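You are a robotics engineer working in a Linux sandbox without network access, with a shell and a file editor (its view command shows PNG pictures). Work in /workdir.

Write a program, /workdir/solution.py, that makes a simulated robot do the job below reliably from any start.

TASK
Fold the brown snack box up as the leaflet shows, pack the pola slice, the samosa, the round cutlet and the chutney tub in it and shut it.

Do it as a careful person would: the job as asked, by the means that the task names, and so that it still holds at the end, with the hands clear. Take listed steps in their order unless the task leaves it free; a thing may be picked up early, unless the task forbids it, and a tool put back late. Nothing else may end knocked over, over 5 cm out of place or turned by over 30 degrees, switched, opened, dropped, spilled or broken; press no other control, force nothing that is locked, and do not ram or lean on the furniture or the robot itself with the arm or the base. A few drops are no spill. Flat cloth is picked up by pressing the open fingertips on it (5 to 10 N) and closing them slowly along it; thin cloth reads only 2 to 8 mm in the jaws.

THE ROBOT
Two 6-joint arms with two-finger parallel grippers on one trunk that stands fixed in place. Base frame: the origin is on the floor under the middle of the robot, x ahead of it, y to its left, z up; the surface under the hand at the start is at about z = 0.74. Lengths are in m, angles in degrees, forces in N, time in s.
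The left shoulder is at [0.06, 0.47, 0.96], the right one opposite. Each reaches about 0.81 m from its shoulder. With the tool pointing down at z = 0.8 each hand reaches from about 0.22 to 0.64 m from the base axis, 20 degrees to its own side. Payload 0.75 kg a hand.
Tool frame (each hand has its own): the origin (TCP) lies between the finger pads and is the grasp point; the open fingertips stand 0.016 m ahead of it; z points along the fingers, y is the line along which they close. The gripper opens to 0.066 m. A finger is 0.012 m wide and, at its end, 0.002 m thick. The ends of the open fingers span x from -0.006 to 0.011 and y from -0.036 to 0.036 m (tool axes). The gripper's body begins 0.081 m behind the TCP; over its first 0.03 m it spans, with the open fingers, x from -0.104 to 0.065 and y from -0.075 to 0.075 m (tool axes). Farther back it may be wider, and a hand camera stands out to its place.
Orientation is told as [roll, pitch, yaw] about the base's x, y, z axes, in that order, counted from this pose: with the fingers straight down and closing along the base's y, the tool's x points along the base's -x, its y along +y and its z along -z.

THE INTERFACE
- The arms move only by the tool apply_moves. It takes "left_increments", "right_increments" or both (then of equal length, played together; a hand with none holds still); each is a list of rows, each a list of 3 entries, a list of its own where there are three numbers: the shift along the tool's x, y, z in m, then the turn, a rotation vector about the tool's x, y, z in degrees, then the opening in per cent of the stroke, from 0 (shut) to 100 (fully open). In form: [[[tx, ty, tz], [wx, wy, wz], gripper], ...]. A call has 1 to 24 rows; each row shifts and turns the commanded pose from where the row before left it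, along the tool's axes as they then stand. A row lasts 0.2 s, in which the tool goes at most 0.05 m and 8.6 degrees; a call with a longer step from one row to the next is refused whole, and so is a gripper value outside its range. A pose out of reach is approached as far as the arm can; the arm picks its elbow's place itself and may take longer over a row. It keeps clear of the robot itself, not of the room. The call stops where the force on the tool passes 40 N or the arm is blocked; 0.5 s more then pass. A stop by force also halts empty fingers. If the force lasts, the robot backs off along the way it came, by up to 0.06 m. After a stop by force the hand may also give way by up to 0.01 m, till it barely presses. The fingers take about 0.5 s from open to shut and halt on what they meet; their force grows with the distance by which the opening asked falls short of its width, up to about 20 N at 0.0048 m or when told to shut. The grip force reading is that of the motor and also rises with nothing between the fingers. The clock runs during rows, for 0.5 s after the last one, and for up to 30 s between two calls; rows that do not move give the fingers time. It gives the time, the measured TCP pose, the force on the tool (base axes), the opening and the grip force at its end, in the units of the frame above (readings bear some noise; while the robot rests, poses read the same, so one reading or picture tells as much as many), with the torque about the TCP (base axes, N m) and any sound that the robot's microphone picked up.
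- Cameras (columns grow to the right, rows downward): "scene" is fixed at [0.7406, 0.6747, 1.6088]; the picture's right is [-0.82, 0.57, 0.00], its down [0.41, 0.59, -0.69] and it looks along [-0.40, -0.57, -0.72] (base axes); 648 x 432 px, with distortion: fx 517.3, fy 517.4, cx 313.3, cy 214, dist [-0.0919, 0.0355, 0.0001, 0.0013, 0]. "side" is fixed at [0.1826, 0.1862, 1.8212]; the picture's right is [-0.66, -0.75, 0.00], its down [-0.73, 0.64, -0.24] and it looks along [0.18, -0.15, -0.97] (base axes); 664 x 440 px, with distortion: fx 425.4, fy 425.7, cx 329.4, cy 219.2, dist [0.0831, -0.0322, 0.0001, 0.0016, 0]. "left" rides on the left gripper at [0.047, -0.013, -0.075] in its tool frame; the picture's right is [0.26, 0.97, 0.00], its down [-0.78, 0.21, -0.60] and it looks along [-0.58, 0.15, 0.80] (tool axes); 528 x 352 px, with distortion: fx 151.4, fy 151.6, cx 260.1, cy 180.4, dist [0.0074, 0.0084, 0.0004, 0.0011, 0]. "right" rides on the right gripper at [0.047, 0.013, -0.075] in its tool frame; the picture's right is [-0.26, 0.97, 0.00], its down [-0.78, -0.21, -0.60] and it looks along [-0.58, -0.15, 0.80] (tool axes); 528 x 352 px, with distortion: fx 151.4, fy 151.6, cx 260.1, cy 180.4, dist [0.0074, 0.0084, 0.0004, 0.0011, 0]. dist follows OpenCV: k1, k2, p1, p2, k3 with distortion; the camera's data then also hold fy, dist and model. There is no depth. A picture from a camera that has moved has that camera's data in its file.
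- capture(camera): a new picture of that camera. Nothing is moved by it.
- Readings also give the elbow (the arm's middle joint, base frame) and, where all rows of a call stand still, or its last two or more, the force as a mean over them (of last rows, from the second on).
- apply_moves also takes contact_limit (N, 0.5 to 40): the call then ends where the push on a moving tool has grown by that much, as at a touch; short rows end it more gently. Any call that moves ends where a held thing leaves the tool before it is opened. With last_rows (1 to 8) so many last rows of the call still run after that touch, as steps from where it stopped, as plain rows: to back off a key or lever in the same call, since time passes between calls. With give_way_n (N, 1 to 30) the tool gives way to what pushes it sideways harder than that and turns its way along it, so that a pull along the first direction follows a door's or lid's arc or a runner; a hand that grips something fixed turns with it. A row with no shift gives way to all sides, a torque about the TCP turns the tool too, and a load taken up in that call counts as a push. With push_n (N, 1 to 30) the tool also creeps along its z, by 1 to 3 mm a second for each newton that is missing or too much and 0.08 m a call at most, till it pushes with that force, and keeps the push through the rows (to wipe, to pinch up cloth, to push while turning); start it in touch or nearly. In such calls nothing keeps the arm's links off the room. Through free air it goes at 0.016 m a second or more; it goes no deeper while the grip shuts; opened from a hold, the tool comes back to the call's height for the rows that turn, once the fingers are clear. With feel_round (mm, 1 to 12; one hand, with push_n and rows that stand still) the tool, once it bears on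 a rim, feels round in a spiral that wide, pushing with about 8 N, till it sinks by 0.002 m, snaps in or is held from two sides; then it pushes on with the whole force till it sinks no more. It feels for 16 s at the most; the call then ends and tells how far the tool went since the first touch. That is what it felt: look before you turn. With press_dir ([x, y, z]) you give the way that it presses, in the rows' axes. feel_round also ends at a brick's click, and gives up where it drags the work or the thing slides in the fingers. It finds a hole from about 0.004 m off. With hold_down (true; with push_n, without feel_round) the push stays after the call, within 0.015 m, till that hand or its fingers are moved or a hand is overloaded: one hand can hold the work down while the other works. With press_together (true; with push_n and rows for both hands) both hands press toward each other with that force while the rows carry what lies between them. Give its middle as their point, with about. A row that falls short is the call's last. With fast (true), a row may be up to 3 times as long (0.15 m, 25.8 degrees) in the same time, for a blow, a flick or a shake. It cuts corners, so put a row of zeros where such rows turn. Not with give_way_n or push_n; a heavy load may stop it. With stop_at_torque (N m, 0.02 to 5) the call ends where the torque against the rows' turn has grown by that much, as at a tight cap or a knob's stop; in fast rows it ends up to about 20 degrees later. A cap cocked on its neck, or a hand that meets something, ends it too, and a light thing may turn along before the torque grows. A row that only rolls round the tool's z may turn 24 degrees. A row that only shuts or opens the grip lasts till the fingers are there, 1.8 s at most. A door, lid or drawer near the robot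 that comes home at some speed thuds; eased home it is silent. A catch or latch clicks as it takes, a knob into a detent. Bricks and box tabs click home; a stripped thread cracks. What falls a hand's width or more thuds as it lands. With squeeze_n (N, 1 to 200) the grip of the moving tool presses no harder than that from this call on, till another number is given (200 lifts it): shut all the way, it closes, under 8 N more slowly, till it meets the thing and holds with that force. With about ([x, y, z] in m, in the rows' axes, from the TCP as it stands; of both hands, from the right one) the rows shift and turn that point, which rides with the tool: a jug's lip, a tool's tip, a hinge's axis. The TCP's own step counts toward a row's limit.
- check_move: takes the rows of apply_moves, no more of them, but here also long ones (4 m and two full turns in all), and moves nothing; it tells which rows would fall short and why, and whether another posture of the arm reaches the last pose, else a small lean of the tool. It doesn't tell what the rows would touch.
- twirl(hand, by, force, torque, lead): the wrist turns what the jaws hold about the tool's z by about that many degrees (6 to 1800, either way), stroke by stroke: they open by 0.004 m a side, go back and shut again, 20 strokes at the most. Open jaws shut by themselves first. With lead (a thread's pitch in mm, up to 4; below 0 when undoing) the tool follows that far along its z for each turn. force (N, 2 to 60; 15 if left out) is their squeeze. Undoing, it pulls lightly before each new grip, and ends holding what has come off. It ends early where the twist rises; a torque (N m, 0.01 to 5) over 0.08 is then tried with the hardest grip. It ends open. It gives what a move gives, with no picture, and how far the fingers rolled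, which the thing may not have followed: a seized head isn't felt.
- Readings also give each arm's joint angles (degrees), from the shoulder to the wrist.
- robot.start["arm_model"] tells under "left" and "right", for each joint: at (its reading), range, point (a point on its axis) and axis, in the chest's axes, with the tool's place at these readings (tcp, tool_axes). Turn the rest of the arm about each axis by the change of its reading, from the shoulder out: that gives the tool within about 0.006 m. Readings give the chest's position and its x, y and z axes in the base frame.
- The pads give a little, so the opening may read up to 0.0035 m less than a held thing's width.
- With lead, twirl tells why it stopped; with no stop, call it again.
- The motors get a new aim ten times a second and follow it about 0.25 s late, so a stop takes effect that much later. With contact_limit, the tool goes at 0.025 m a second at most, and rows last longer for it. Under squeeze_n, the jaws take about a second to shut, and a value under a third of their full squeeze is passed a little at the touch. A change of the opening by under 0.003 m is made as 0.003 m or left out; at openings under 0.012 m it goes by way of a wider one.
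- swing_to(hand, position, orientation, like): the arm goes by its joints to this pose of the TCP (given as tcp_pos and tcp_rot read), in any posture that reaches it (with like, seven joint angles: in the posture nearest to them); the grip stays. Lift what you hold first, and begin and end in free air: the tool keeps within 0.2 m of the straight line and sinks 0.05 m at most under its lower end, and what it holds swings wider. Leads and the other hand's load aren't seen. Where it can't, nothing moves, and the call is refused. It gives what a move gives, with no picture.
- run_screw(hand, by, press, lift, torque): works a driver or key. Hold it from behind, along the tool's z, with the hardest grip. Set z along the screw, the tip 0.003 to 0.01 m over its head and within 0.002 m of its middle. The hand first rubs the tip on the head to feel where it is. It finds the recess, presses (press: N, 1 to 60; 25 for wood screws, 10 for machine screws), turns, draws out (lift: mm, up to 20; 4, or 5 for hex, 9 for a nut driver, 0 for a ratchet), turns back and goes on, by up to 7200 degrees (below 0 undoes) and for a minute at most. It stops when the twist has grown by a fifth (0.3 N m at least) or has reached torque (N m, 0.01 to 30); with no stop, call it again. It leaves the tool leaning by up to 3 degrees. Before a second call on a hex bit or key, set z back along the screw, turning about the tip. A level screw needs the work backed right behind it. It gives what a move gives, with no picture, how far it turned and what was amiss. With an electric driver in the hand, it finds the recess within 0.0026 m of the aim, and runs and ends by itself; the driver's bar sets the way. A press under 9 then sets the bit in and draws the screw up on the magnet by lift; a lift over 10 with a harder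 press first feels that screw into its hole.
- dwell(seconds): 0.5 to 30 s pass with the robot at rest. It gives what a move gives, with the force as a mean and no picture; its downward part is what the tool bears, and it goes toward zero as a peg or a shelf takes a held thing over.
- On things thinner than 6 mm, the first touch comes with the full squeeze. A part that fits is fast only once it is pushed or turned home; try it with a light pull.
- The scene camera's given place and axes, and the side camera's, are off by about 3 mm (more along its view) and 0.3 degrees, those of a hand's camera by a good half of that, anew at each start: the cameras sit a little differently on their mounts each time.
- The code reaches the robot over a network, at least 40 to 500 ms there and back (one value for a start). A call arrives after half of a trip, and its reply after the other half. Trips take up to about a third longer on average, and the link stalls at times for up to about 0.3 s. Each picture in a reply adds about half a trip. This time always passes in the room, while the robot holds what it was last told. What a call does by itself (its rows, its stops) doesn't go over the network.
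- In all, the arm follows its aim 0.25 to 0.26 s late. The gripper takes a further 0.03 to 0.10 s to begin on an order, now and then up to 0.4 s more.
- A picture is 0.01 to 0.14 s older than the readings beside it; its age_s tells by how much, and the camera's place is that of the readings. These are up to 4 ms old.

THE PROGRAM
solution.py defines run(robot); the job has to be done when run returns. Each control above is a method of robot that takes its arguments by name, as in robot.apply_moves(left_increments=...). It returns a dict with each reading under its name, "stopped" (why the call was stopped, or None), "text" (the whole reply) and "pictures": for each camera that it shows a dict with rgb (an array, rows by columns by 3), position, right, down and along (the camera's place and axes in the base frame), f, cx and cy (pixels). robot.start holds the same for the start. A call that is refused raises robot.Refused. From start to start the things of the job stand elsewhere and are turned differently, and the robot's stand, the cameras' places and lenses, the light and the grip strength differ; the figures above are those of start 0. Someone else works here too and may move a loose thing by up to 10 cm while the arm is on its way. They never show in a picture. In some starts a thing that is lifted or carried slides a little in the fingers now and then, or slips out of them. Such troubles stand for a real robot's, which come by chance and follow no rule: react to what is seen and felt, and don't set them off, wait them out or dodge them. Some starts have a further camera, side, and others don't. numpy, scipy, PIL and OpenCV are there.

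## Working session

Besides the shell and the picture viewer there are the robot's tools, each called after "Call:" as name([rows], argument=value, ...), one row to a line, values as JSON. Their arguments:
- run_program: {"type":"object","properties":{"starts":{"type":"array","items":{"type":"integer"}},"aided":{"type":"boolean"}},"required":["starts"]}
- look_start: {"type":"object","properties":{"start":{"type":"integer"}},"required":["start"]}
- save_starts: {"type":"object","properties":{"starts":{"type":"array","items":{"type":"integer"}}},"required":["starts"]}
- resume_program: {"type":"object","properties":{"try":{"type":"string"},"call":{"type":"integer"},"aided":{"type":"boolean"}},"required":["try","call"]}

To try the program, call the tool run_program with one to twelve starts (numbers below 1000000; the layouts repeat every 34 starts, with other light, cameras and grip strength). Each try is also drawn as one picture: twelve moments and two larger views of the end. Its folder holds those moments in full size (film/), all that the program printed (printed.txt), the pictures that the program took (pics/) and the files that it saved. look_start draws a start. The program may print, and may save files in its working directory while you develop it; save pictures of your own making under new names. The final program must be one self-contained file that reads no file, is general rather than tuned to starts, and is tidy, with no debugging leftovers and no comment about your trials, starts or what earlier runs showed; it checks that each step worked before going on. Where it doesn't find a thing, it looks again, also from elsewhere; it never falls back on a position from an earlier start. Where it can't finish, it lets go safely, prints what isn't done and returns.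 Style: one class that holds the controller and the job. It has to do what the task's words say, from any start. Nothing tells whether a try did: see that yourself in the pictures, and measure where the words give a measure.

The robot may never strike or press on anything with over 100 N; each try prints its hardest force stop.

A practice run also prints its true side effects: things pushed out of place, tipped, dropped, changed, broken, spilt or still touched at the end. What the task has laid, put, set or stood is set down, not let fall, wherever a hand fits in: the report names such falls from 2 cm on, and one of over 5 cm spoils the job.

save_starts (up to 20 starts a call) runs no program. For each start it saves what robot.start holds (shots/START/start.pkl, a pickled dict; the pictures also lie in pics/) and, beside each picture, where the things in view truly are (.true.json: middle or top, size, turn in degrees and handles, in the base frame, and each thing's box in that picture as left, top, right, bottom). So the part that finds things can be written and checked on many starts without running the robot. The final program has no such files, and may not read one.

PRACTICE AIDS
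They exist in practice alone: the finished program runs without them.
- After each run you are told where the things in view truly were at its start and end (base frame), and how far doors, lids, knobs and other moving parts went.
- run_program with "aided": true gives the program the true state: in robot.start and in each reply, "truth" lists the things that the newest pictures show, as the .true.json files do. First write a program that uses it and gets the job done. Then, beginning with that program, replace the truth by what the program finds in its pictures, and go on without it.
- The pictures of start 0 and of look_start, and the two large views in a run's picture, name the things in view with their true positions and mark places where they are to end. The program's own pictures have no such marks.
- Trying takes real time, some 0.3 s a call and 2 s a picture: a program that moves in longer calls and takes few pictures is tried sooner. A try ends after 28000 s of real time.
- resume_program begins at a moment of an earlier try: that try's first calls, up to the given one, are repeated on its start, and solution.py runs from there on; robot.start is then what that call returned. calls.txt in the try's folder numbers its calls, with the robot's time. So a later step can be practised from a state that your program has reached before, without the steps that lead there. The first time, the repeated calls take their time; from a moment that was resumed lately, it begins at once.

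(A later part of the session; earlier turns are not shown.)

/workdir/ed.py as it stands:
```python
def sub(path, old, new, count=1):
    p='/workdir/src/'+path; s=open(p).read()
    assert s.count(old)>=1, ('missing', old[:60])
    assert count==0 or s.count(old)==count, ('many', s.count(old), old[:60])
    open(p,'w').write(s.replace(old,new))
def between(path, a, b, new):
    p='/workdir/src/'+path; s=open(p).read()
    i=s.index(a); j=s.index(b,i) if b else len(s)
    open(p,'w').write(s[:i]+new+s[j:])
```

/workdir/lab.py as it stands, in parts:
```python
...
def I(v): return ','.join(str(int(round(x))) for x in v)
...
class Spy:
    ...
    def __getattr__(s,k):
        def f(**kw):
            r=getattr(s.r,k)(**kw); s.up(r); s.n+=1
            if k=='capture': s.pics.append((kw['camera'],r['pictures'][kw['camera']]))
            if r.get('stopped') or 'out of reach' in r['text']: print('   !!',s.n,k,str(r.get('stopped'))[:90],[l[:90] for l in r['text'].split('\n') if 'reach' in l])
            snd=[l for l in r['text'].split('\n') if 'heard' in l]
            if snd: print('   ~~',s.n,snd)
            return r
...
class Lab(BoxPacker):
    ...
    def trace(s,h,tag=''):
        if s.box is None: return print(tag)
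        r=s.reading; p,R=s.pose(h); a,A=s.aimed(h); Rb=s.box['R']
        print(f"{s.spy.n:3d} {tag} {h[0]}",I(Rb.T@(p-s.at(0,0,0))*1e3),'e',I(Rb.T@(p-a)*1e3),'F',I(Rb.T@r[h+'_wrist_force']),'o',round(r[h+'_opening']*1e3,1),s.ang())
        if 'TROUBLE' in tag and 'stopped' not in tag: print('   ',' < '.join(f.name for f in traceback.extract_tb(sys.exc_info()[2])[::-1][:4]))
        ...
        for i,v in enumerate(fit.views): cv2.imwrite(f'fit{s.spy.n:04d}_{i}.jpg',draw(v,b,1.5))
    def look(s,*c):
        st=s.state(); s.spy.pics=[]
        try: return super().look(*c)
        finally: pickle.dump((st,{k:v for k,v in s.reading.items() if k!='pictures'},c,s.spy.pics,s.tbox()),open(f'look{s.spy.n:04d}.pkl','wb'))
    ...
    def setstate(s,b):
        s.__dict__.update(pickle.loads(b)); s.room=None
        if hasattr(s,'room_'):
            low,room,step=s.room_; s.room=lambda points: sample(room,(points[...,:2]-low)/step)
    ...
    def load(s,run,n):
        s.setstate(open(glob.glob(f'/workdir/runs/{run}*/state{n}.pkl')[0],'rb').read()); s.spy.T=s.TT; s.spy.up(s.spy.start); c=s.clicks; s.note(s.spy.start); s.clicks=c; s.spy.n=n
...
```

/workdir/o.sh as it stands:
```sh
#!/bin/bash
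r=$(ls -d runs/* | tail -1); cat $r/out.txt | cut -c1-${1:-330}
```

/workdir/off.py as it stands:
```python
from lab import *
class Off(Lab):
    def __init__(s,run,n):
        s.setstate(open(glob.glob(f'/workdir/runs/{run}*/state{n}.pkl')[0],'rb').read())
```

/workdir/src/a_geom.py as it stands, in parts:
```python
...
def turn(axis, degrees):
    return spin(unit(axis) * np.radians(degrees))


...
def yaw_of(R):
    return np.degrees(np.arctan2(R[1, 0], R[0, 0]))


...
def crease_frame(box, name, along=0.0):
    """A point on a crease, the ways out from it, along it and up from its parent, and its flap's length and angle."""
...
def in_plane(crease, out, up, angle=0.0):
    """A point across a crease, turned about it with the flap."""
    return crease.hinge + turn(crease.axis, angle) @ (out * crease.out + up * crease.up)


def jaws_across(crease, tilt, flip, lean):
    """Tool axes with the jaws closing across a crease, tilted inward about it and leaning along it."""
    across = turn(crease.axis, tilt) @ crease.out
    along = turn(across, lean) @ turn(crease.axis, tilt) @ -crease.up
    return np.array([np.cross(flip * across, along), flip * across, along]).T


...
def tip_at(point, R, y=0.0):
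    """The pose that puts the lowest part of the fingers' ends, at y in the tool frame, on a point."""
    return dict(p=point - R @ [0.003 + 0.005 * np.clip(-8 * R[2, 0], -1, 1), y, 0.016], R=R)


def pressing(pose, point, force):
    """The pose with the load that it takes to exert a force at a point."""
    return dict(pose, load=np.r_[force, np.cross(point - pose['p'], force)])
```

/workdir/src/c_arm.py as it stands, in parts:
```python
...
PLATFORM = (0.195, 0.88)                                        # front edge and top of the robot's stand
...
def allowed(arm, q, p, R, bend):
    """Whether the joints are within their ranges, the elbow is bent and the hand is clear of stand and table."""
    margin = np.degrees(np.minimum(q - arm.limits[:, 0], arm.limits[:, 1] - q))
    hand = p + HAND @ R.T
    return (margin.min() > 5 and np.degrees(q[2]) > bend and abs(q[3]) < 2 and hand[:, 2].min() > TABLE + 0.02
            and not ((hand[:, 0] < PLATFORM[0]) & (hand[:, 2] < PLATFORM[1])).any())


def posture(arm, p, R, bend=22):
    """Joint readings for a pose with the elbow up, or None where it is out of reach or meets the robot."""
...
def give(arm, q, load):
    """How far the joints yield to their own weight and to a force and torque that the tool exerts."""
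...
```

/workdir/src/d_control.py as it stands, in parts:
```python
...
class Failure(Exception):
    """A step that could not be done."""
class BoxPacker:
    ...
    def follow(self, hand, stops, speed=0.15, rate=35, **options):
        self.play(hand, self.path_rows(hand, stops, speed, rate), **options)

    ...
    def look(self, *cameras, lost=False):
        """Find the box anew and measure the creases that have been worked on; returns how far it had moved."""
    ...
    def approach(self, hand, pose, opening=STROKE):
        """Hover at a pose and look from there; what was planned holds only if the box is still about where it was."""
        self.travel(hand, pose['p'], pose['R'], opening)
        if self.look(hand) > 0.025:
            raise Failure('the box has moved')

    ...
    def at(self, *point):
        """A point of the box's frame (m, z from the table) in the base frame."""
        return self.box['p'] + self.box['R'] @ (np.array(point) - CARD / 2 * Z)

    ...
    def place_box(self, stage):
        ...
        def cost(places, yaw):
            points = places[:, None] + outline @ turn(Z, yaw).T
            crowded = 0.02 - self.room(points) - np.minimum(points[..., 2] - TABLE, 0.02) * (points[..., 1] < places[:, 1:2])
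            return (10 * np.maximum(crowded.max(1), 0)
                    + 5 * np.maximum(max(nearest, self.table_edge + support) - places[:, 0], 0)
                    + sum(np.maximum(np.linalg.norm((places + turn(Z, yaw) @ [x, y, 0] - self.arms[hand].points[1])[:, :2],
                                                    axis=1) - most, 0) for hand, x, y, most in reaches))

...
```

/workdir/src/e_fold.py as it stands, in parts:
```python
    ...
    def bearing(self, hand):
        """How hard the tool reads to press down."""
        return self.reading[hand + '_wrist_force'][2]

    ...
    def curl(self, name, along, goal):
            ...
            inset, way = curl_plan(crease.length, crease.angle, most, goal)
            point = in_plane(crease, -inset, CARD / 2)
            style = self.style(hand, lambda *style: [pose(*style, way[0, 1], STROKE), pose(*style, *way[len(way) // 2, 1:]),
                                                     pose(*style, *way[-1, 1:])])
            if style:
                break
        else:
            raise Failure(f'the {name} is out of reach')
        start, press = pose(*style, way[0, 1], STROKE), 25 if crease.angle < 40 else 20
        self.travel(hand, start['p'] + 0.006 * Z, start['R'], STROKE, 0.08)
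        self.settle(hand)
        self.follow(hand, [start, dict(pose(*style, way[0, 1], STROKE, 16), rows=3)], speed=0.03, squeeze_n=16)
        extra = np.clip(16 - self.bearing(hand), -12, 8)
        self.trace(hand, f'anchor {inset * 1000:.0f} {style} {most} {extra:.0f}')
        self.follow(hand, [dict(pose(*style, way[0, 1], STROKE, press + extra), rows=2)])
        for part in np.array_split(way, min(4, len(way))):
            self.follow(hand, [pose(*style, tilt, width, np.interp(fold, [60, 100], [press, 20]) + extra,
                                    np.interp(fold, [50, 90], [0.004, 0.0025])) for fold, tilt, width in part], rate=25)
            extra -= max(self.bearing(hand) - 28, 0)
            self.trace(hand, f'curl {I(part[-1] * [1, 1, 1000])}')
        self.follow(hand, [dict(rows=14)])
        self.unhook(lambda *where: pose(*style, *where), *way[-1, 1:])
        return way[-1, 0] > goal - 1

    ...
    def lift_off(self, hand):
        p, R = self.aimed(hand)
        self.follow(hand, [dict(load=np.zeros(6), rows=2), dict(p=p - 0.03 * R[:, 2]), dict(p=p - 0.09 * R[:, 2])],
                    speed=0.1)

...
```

Call:
resume_program(try="runs/064_start21", call=24, aided=true)

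```text
start 21: the program crashed; ended at 67 s after 6 calls; force stops 0; side effects: none; picture: runs/066_start21/film.png
truly, at the start (base frame, m): brown snack box middle [0.282, 0.041, 0.741], turned -21.0 degrees; pola slice middle [0.325, -0.263, 0.761], turned 106.0 degrees; brown snack box inside top [0.282, 0.043, 0.743], turned -21.0 degrees; samosa middle [0.404, -0.24, 0.759], turned 106.0 degrees; round cutlet middle [0.485, -0.217, 0.759], turned -74.0 degrees; chutney tub middle [0.565, -0.195, 0.761], turned 106.0 degrees; small white board middle [0.445, -0.229, 0.745], turned 106.0 degrees; brown snack box right front ear middle [0.35, -0.12, 0.741], turned to -0.0 degrees (shut 90.0, open 0.0); brown snack box back wall middle [0.326, 0.159, 0.741], turned to -0.0 degrees (shut 90.0, open 0.0); brown snack box right side middle [0.395, -0.001, 0.741], turned to 0.0 degrees (shut 90.0, open 0.0); brown snack box left side middle [0.169, 0.084, 0.741], turned to 0.0 degrees (shut 90.0, open 0.0); brown snack box front wall middle [0.238, -0.076, 0.741], turned to -0.0 degrees (shut 90.0, open 0.0); brown snack box inner wall middle [0.219, -0.127, 0.741], turned to 0.0 degrees (shut 90.0, open 0.0); brown snack box wall top middle [0.228, -0.102, 0.741], turned to 0.0 degrees (shut 90.0, open 0.0); green napkin middle [0.538, -0.464, 0.763], its own corners [[0.553, -0.467, 0.741], [0.571, -0.36, 0.741], [0.506, -0.395, 0.754], [0.521, -0.583, 0.741]], 23% lying open; brown snack box right back ear middle [0.439, 0.116, 0.741], turned to 0.0 degrees (shut 90.0, open 0.0)
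truly, at the end (base frame, m): brown snack box middle [0.328, 0.166, 0.741], turned -17.0 degrees; pola slice middle [0.325, -0.263, 0.761], turned 106.0 degrees; brown snack box inside top [0.329, 0.168, 0.743], turned -17.0 degrees; samosa middle [0.404, -0.24, 0.759], turned 106.0 degrees; round cutlet middle [0.485, -0.217, 0.759], turned -74.0 degrees; chutney tub middle [0.565, -0.195, 0.761], turned 106.0 degrees; brown snack box back wall middle [0.364, 0.286, 0.741], turned to -0.0 degrees (shut 90.0, open 0.0); brown snack box right back ear middle [0.48, 0.251, 0.742], turned to 0.2 degrees (shut 90.0, open 0.0); brown snack box right side middle [0.444, 0.131, 0.742], turned to 0.2 degrees (shut 90.0, open 0.0); brown snack box lid middle [0.399, 0.402, 0.741], turned to 0.0 degrees (shut 90.0, open 0.0); brown snack box left back ear middle [0.249, 0.32, 0.742], turned to 0.2 degrees (shut 90.0, open 0.0); brown snack box right lid wing middle [0.506, 0.373, 0.742], turned to 0.1 degrees (shut 90.0, open 0.0); brown snack box left side middle [0.213, 0.201, 0.742], turned to 0.2 degrees (shut 90.0, open 0.0); brown snack box front wall middle [0.292, 0.045, 0.742], turned to 0.0 degrees (shut 90.0, open 0.0); brown snack box right front ear middle [0.407, 0.009, 0.742], turned to -0.0 degrees (shut 90.0, open 0.0); brown snack box wall top middle [0.284, 0.019, 0.742], turned to 0.0 degrees (shut 90.0, open 0.0)
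truly, parts that move: brown snack box right front ear turns from 90 (shut) to 0 (open) degrees: -0 at the start, -0 to -0 on the way, -0 at the end; brown snack box back wall turns from 90 (shut) to 0 (open) degrees: -0 at the start, -0 to -0 on the way, -0 at the end; brown snack box right side turns from 90 (shut) to 0 (open) degrees: 0 at the start, 0 to 0.2 on the way, 0.2 at the end; brown snack box left side turns from 90 (shut) to 0 (open) degrees: 0 at the start, 0 to 0.2 on the way, 0.2 at the end; brown snack box front wall turns from 90 (shut) to 0 (open) degrees: -0 at the start, -0 to -0 on the way, 0 at the end; brown snack box inner wall turns from 90 (shut) to 0 (open) degrees: 0 at the start, 0 to 0 on the way, 0 at the end; brown snack box wall top turns from 90 (shut) to 0 (open) degrees: 0 at the start, 0 to 0 on the way, 0 at the end; brown snack box right back ear turns from 90 (shut) to 0 (open) degrees: 0 at the start, 0 to 0.2 on the way, 0.2 at the end
Traceback (most recent call last):
  File "solution.py", line 4, in run
    Lab(robot,'064_start21',24).go(5)
    ~~~~~~~~~~~~~~~~~~~~~~~~~~~~~~^^^
  File "/workdir/lab.py", line 80, in go
    if s.attempt(steps[s.done][1],tries): print('GAVE UP'); break
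       ~~~~~~~~~^^^^^^^^^^^^^^^^^^^^^^^^
  File "ALL", line 1775, in attempt
  File "ALL", line 1708, in raise_sides
  File "ALL", line 1182, in fold_flap
  File "ALL", line 1103, in place_box
  File "ALL", line 1127, in drag_blank
TypeError: Lab.look() got an unexpected keyword argument 'lost'
```

```bash
cd /workdir && ./o.sh 170; cat $(ls -d runs/* | tail -1)/printed.txt | tail
```

```text
== raising the sides
 24 place sides [0.395  0.225  0.7415] 0.000 now 0.617 l 6,27,99 e 1,1,-1 F 3,-2,0 o 65.9 T=282,41,-21
 26 FIT 97 0.68 d -2,-1 0.3 
    ~~~~~~~~~~~~~~~~~~~~~~~~~~~~~~^^^
  File "/workdir/lab.py", line 80, in go
    if s.attempt(steps[s.done][1],tries): print('GAVE UP'); break
       ~~~~~~~~~^^^^^^^^^^^^^^^^^^^^^^^^
  File "ALL", line 1775, in attempt
  File "ALL", line 1708, in raise_sides
  File "ALL", line 1182, in fold_flap
  File "ALL", line 1103, in place_box
  File "ALL", line 1127, in drag_blank
TypeError: Lab.look() got an unexpected keyword argument 'lost'
```

```bash
cd /workdir && sed -i 's/def look(s,\*c):/def look(s,*c,**k):/; s/try: return super().look(\*c)/try: return super().look(*c,**k)/' lab.py && python3 - <<'E'
from ed import *
between('d_control.py',"        flat = max(self.box['near side']","    def shift_box",'''        flat = max(self.box['near side'], self.box['far side']) < 60
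        for _ in range(4):
            here, yaw = self.box['p'], yaw_of(self.box['R'])
            places = np.array([(x, y, here[2]) for x in np.arange(0.3, 0.56, 0.005) for y in np.arange(-0.06, 0.36, 0.005)])
            costs = cost(places, yaw * flat)
            snug = np.max([cost(places + step, yaw * flat) for step in (0.006 * X, -0.006 * X, 0.008 * Y, -0.008 * Y)], 0)
            best = np.argmin(costs + 0.3 * snug + 0.01 * np.linalg.norm(places - here, axis=1))
            self.trace('left', f'place {stage} {places[best]} {costs[best]:.3f} now {cost(here[None], yaw)[0]:.3f}')
            if (flat or abs(yaw) < 7) and cost(here[None], yaw)[0] < costs[best] + (0.06 if flat else 0.015):
                return
            (self.drag_blank if flat else self.shift_box)(places[best])

    def drag_blank(self, place):
        """Wipe the flat blank toward a place with the fingertips, which it follows by a little over half."""
        def pose(share, flip, lean, up=0.0, force=0.0):
            point = self.at(0, y, CARD + up) + (share / 0.6 - 1 / 3) * shift
            return pressing(tip_at(point, jaws_across(crease_frame(self.box, 'back'), 0, flip, lean)), point, -force * Z)

        shift = (place - self.box['p']) * min(1, 0.11 / np.linalg.norm(place - self.box['p']))
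        for y in (0.03, 0.12, 0.22):
            style = self.style('left', lambda *style: [pose(0, *style, 0.07), pose(0, *style), pose(1, *style)], (0, 15, -15))
            if style:
                break
        else:
            raise Failure('the blank is out of reach')
        self.approach('left', pose(0, *style, 0.07))
        self.follow('left', [pose(0, *style, 0.008)], speed=0.08)
        self.follow('left', [pose(0, *style), dict(pose(0, *style, force=11), rows=3), pose(1, *style, force=11)], speed=0.05)
        self.lift_off('left')
        self.box['p'] = self.box['p'] + shift
        self.look('left', lost=True)

''')
E
```

```text
(no output)
```

Call:
resume_program(try="runs/064_start21", call=24, aided=true)

```text
start 21: the program ran to its end; ended at 222 s after 100 calls; force stops 0; side effects: snack box is still touched; snack box right side is still touched; picture: runs/067_start21/film.png
truly, at the start (base frame, m): brown snack box middle [0.282, 0.041, 0.741], turned -21.0 degrees; pola slice middle [0.325, -0.263, 0.761], turned 106.0 degrees; brown snack box inside top [0.282, 0.043, 0.743], turned -21.0 degrees; samosa middle [0.404, -0.24, 0.759], turned 106.0 degrees; round cutlet middle [0.485, -0.217, 0.759], turned -74.0 degrees; chutney tub middle [0.565, -0.195, 0.761], turned 106.0 degrees; small white board middle [0.445, -0.229, 0.745], turned 106.0 degrees; brown snack box right front ear middle [0.35, -0.12, 0.741], turned to -0.0 degrees (shut 90.0, open 0.0); brown snack box back wall middle [0.326, 0.159, 0.741], turned to -0.0 degrees (shut 90.0, open 0.0); brown snack box right side middle [0.395, -0.001, 0.741], turned to 0.0 degrees (shut 90.0, open 0.0); brown snack box left side middle [0.169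, 0.084, 0.741], turned to 0.0 degrees (shut 90.0, open 0.0); brown snack box front wall middle [0.238, -0.076, 0.741], turned to -0.0 degrees (shut 90.0, open 0.0); brown snack box inner wall middle [0.219, -0.127, 0.741], turned to 0.0 degrees (shut 90.0, open 0.0); brown snack box wall top middle [0.228, -0.102, 0.741], turned to 0.0 degrees (shut 90.0, open 0.0); green napkin middle [0.538, -0.464, 0.763], its own corners [[0.553, -0.467, 0.741], [0.571, -0.36, 0.741], [0.506, -0.395, 0.754], [0.521, -0.583, 0.741]], 23% lying open; brown snack box right back ear middle [0.439, 0.116, 0.741], turned to 0.0 degrees (shut 90.0, open 0.0)
truly, at the end (base frame, m): brown snack box middle [0.32, 0.405, 0.741], turned -33.0 degrees; pola slice middle [0.325, -0.263, 0.761], turned 106.0 degrees; brown snack box inside top [0.32, 0.406, 0.743], turned -33.0 degrees; samosa middle [0.404, -0.24, 0.759], turned 106.0 degrees; round cutlet middle [0.485, -0.217, 0.759], turned -74.0 degrees; chutney tub middle [0.565, -0.195, 0.761], turned 106.0 degrees; brown snack box right side middle [0.395, 0.355, 0.765], turned to 104.4 degrees (shut 90.0, open 0.0); brown snack box right back ear middle [0.464, 0.46, 0.765], turned to 0.3 degrees (shut 90.0, open 0.0); brown snack box back wall middle [0.388, 0.51, 0.742], turned to 0.1 degrees (shut 90.0, open 0.0); brown snack box right front ear middle [0.326, 0.249, 0.765], turned to -0.0 degrees (shut 90.0, open 0.0); brown snack box front wall middle [0.251, 0.299, 0.742], turned to 0.3 degrees (shut 90.0, open 0.0); brown snack box wall top middle [0.236, 0.276, 0.742], turned to -0.0 degrees (shut 90.0, open 0.0); brown snack box left side middle [0.218, 0.471, 0.742], turned to 0.3 degrees (shut 90.0, open 0.0); brown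 snack box right lid wing middle [0.549, 0.554, 0.742], turned to 0.1 degrees (shut 90.0, open 0.0); brown snack box left back ear middle [0.287, 0.575, 0.742], turned to 0.3 degrees (shut 90.0, open 0.0); brown snack box lid middle [0.454, 0.611, 0.742], turned to -0.1 degrees (shut 90.0, open 0.0)
truly, parts that move: brown snack box right front ear turns from 90 (shut) to 0 (open) degrees: -0 at the start, -0 to -0 on the way, -0 at the end; brown snack box back wall turns from 90 (shut) to 0 (open) degrees: -0 at the start, -0 to 0.2 on the way, 0.1 at the end; brown snack box right side turns from 90 (shut) to 0 (open) degrees: 0 at the start, 0 to 104.5 on the way, 104.4 at the end; brown snack box left side turns from 90 (shut) to 0 (open) degrees: 0 at the start, 0 to 0.3 on the way, 0.3 at the end; brown snack box front wall turns from 90 (shut) to 0 (open) degrees: -0 at the start, -0 to 0.5 on the way, 0.3 at the end; brown snack box inner wall turns from 90 (shut) to 0 (open) degrees: 0 at the start, 0 to 0 on the way, -0 at the end; brown snack box wall top turns from 90 (shut) to 0 (open) degrees: 0 at the start, 0 to 0 on the way, -0 at the end; brown snack box right back ear turns from 90 (shut) to 0 (open) degrees: 0 at the start, 0 to 0.3 on the way, 0.3 at the end
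```

```bash
cd /workdir && ./o.sh 170; cat $(ls -d runs/* | tail -1)/printed.txt | tail
```

```text
== raising the sides
 24 place sides [0.395  0.35   0.7415] 0.000 now 0.617 l 6,27,99 e 1,1,-1 F 3,-2,0 o 65.9 T=282,41,-21
 26 FIT 109 0.83 d -2,0 0.4 
 32 FIT 382 0.78 d -2,0 0.2 
 32 place sides [0.395  0.35   0.7415] 0.000 now 0.310 l 3,42,110 e 1,-1,0 F 0,0,-3 o 65.9 T=330,166,-21
 34 FIT 112 0.87 d -2,0 0.3 
 40 FIT 373 0.75 d -3,1 -0.5 
 40 place sides [0.395  0.35   0.7415] 0.000 now 0.073 l 2,42,108 e 1,-1,-1 F 0,0,-2 o 65.9 T=378,291,-21
 42 FIT 108 0.82 d -2,1 -0.5 
 48 FIT 362 0.78 d -2,1 0.1 
 48 place sides [0.395  0.355  0.7415] 0.000 now 0.000 l 0,48,109 e 1,1,0 F 1,0,-2 o 65.9 T=401,352,-22
 51 FIT 83 0.77 d -1,2 0.1 
 56 touch 0.0 (1, 0) 42 32 l 121,-4,16 e 1,-1,-1 F -1,1,16 o 50.8 
 57 pinch l 121,-4,16 e 1,-1,-2 F -3,1,28 o 50.4 
   !! 58 apply_moves None ["left hand out of reach, approached as far as the arm can: row 6 (row 6: the arm can't take"]
 58 TROUBLE the left arm was stopped l 101,-2,24 e 0,0,0 F 5,3,13 o 34.0 fs=8 T=397,354,-22
 66 FIT 376 0.78 d -1,1 -0.4 fs=11/8
 69 FIT 117 0.80 d 0,1 -0.7 
 74 touch 0.0 (-1, 0) 42 29 l 121,3,16 e 1,0,-1 F 1,0,19 o 50.0 T=374,363,-24
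 75 pinch l 121,3,16 e 1,0,-1 F 0,1,25 o 49.3 
   !! 76 apply_moves None ["left hand out of reach, approached as far as the arm can: row 6 (row 6: the arm can't take"]
 76 TROUBLE the left arm was stopped l 104,3,27 e 0,0,0 F 6,3,12 o 44.5 fs=39 T=368,367,-25
 84 FIT 375 0.76 d -1,1 0.4 fs=16/14
 87 FIT 107 0.76 d -1,0 0.2 
 90 touch -0.035 (-1, -10) 37 21 l 121,36,16 e 1,1,-1 F -1,0,11 o 48.9 fs=14 T=357,374,-26
 91 pinch l 122,36,16 e 2,0,-1 F 2,0,20 o 44.1 fs=15
 92 rock l 101,36,29 e -2,1,-1 F -2,0,22 o 41.8 fs=56 T=353,380,-29
 94 off l 122,36,85 e 2,0,0 F 2,1,-3 o 65.9 fs=25
 95 FIT 93 0.79 d -2,0 -0.4 fs=29/25
 98 FIT 109 0.75 d -2,0 -0.5 
102 anchor 18 (-1, -10) 33 1 l 113,36,17 e 0,0,-1 F -1,0,15 o 65.9 
104 curl 44,11,56 l 103,35,23 e 0,0,-1 F 7,2,11 o 52.7 fs=44 T=350,382,-30
105 curl 68,27,50 l 93,35,28 e -1,0,-1 F 7,2,11 o 47.3 fs=65 T=348,383,-30
106 curl 91,33,38 l 90,34,27 e 4,-1,0 F 7,0,18 o 38.2 fs=64 T=340,389,-31
107 curl 115,33,19 l 89,34,27 e 11,-2,5 F 10,0,21 o 37.8 fs=65
110 off l 104,36,85 e 0,0,1 F 1,0,-3 o 65.9 fs=33 T=335,393,-31
111 FIT 89 0.84 d 1,-2 0.2 fs=42/33!
114 FIT 111 0.84 d 0,-1 -0.1 fs=37/33
118 anchor 22 (-1, -10) 33 -3 l 109,36,17 e 1,0,-1 F -4,-1,19 o 65.9 
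120 curl 61,13,52 l 97,35,23 e 1,-1,-1 F 6,1,10 o 49.3 fs=56 T=332,395,-31
121 curl 91,30,41 l 85,33,27 e 1,-2,-1 F 6,0,8 o 38.0 fs=69 T=322,403,-33
122 curl 114,33,23 l 82,33,27 e 7,-3,4 F 2,0,22 o 34.4 fs=71 T=319,405,-33
123 curl 138,33,16 l 82,33,27 e 10,-2,7 F 6,-2,23 o 33.8 fs=72
   !! 124 apply_moves stopped in row 8 (left hand): the held thing left the tool; the commanded pose is now the  []
124 TROUBLE the left arm was stopped l 72,34,20 e 0,0,0 F -1,0,4 o 12.8 fs=104 T=320,405,-33
GAVE UP
```

```bash
cd /workdir && cat > t15.py <<'E'
from off import *
import pickle
d=pickle.load(open('runs/067_start21/look0051.pkl','rb'))
s=Off('064_start21',24); s.setstate(d[0]); s.box=d[4]
arm=s.arms['left']; print(np.degrees(arm.limits).T)
c=crease_frame(s.box,'far side')
for t in (-3,10,20,30,36,42):
    P=tip_at(in_plane(c,-.002,.0015),jaws_across(c,t,1,0),-.024)
    q=posture(arm,P['p'],P['R']); print(t,I(np.degrees(q)), I(np.degrees(q-give(arm,q,pressing(P,in_plane(c,-.002,.0015),-30*Z)['load']))))
E
python3 t15.py; sed -i "s/\[l\[:90\] for l in r\['text'\]/[l[20:260] for l in r['text']/" lab.py
```

```text
[[-175. -104.    2. -175. -105. -175.]
 [ 175.   70.  178.  175.  126.  175.]]
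-3 22,43,84,-3,55,-90 22,45,85,-3,54,-90
10 21,36,99,-3,34,-90 21,37,100,-3,35,-90
20 21,32,108,-2,19,-91 21,34,110,-2,19,-91
30 21,29,117,6,2,-100 21,31,119,6,4,-99
36 21,29,122,-10,-8,-84 21,31,123,-10,-6,-83
42 21,29,126,-7,-19,-87 21,31,127,-7,-16,-87
```

```bash
cd /workdir && python3 - <<'E'
from ed import *
sub('c_arm.py','''    """Whether the joints are within their ranges, the elbow is bent and the hand is clear of stand and table."""''','''    """Whether the joints are in range, elbow and wrist are bent, and the hand is clear of stand and table."""''')
sub('c_arm.py','''    return (margin.min() > 5 and np.degrees(q[2]) > bend and abs(q[3]) < 2 and hand[:, 2].min() > TABLE + 0.02
            and not ((hand[:, 0] < PLATFORM[0]) & (hand[:, 2] < PLATFORM[1])).any())''','''    return (margin.min() > 5 and np.degrees(q[2]) > bend and abs(q[3]) < 2 and np.degrees(q[4]) > 9
            and hand[:, 2].min() > TABLE + 0.02 and not ((hand[:, 0] < PLATFORM[0]) & (hand[:, 2] < PLATFORM[1])).any())''')
sub('d_control.py','''(places + turn(Z, yaw) @ [x, y, 0] - self.arms[hand].points[1])[:, :2],
                                                    axis=1) - most, 0) for hand, x, y, most in reaches))''','''places[:, :2] + turn(Z, yaw * (not flat))[:2, :2] @ [x, y]
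                                                    - self.arms[hand].points[1, :2], axis=1) - most, 0)
                          for hand, x, y, most in reaches))''')
between('e_fold.py',"        self.follow(hand, [start, dict(pose(*style, way[0, 1], STROKE, 16)","        self.follow(hand, [dict(rows=14)])",'''        self.follow(hand, [start, dict(pose(*style, way[0, 1], STROKE, 16), rows=3)], speed=0.03)
        force = 23 + np.clip(19 - self.bearing(hand), -10, 8)
        self.trace(hand, f'anchor {inset * 1000:.0f} {style} {most} {force:.0f}')
        self.follow(hand, [dict(pose(*style, way[0, 1], STROKE, force), rows=2)])
        for part in np.array_split(way, min(4, len(way))):
            self.follow(hand, [pose(*style, tilt, width, force, np.interp(fold, [50, 90], [0.004, 0.0025]))
                               for fold, tilt, width in part], rate=25, squeeze_n=11 if part[-1, 0] < 75 else 16)
            force += 0.8 * ((20 if part[-1, 0] < 105 else 16) - self.bearing(hand))
            self.trace(hand, f'curl {I(part[-1] * [1, 1, 1000])} {force:.0f}')
''')
sub('e_fold.py',"start, press = pose(*style, way[0, 1], STROKE), 25 if crease.angle < 40 else 20","start = pose(*style, way[0, 1], STROKE)")
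E
```

```text
(no output)
```

Call:
resume_program(try="runs/064_start21", call=24, aided=true)

```text
start 21: the program ran to its end; ended at 1438 s after 883 calls; force stops 1, the hardest at 40 N; side effects: none; picture: runs/068_start21/film.png
truly, at the start (base frame, m): brown snack box middle [0.282, 0.041, 0.741], turned -21.0 degrees; pola slice middle [0.325, -0.263, 0.761], turned 106.0 degrees; brown snack box inside top [0.282, 0.043, 0.743], turned -21.0 degrees; samosa middle [0.404, -0.24, 0.759], turned 106.0 degrees; round cutlet middle [0.485, -0.217, 0.759], turned -74.0 degrees; chutney tub middle [0.565, -0.195, 0.761], turned 106.0 degrees; small white board middle [0.445, -0.229, 0.745], turned 106.0 degrees; brown snack box right front ear middle [0.35, -0.12, 0.741], turned to -0.0 degrees (shut 90.0, open 0.0); brown snack box back wall middle [0.326, 0.159, 0.741], turned to -0.0 degrees (shut 90.0, open 0.0); brown snack box right side middle [0.395, -0.001, 0.741], turned to 0.0 degrees (shut 90.0, open 0.0); brown snack box left side middle [0.169, 0.084, 0.741], turned to 0.0 degrees (shut 90.0, open 0.0); brown snack box front wall middle [0.238, -0.076, 0.741], turned to -0.0 degrees (shut 90.0, open 0.0); brown snack box inner wall middle [0.219, -0.127, 0.741], turned to 0.0 degrees (shut 90.0, open 0.0); brown snack box wall top middle [0.228, -0.102, 0.741], turned to 0.0 degrees (shut 90.0, open 0.0); green napkin middle [0.538, -0.464, 0.763], its own corners [[0.553, -0.467, 0.741], [0.571, -0.36, 0.741], [0.506, -0.395, 0.754], [0.521, -0.583, 0.741]], 23% lying open; brown snack box right back ear middle [0.439, 0.116, 0.741], turned to 0.0 degrees (shut 90.0, open 0.0)
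truly, at the end (base frame, m): brown snack box middle [0.411, 0.36, 0.742], turned 0.0 degrees; pola slice middle [0.325, -0.263, 0.761], turned 106.0 degrees; brown snack box inside top [0.411, 0.361, 0.743], turned 0.0 degrees; samosa middle [0.404, -0.24, 0.759], turned 106.0 degrees; round cutlet middle [0.485, -0.217, 0.759], turned -74.0 degrees; chutney tub middle [0.565, -0.195, 0.761], turned 106.0 degrees; brown snack box inner wall middle [0.41, 0.205, 0.765], turned to 92.9 degrees (shut 90.0, open 0.0); brown snack box front wall middle [0.41, 0.234, 0.741], turned to 0.0 degrees (shut 90.0, open 0.0); brown snack box wall top middle [0.41, 0.207, 0.742], turned to 1.5 degrees (shut 90.0, open 0.0); brown snack box right front ear middle [0.48, 0.259, 0.768], turned to 85.8 degrees (shut 90.0, open 0.0); brown snack box left front ear middle [0.339, 0.257, 0.769], turned to 81.8 degrees (shut 90.0, open 0.0); brown snack box right side middle [0.51, 0.359, 0.766], turned to 84.0 degrees (shut 90.0, open 0.0); brown snack box left side middle [0.311, 0.36, 0.766], turned to 82.5 degrees (shut 90.0, open 0.0); brown snack box right back ear middle [0.483, 0.459, 0.768], turned to 88.1 degrees (shut 90.0, open 0.0); brown snack box left back ear middle [0.338, 0.459, 0.769], turned to 88.1 degrees (shut 90.0, open 0.0); snack box leaflet middle [0.661, 0.121, 0.873], turned -88.0 degrees
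truly, parts that move: brown snack box right front ear turns from 90 (shut) to 0 (open) degrees: -0 at the start, -20.3 to 152.9 on the way, 85.8 at the end; brown snack box back wall turns from 90 (shut) to 0 (open) degrees: -0 at the start, -1.9 to 0.8 on the way, -0.2 at the end; brown snack box right side turns from 90 (shut) to 0 (open) degrees: 0 at the start, 0 to 145.3 on the way, 84 at the end; brown snack box left side turns from 90 (shut) to 0 (open) degrees: 0 at the start, 0 to 143.4 on the way, 82.5 at the end; brown snack box front wall turns from 90 (shut) to 0 (open) degrees: -0 at the start, -0.4 to 1.6 on the way, 0 at the end; brown snack box inner wall turns from 90 (shut) to 0 (open) degrees: 0 at the start, 0 to 155 on the way, 92.9 at the end; brown snack box wall top turns from 90 (shut) to 0 (open) degrees: 0 at the start, -1.2 to 12.9 on the way, 1.5 at the end; brown snack box right back ear turns from 90 (shut) to 0 (open) degrees: 0 at the start, -20.7 to 155.6 on the way, 88.1 at the end
```

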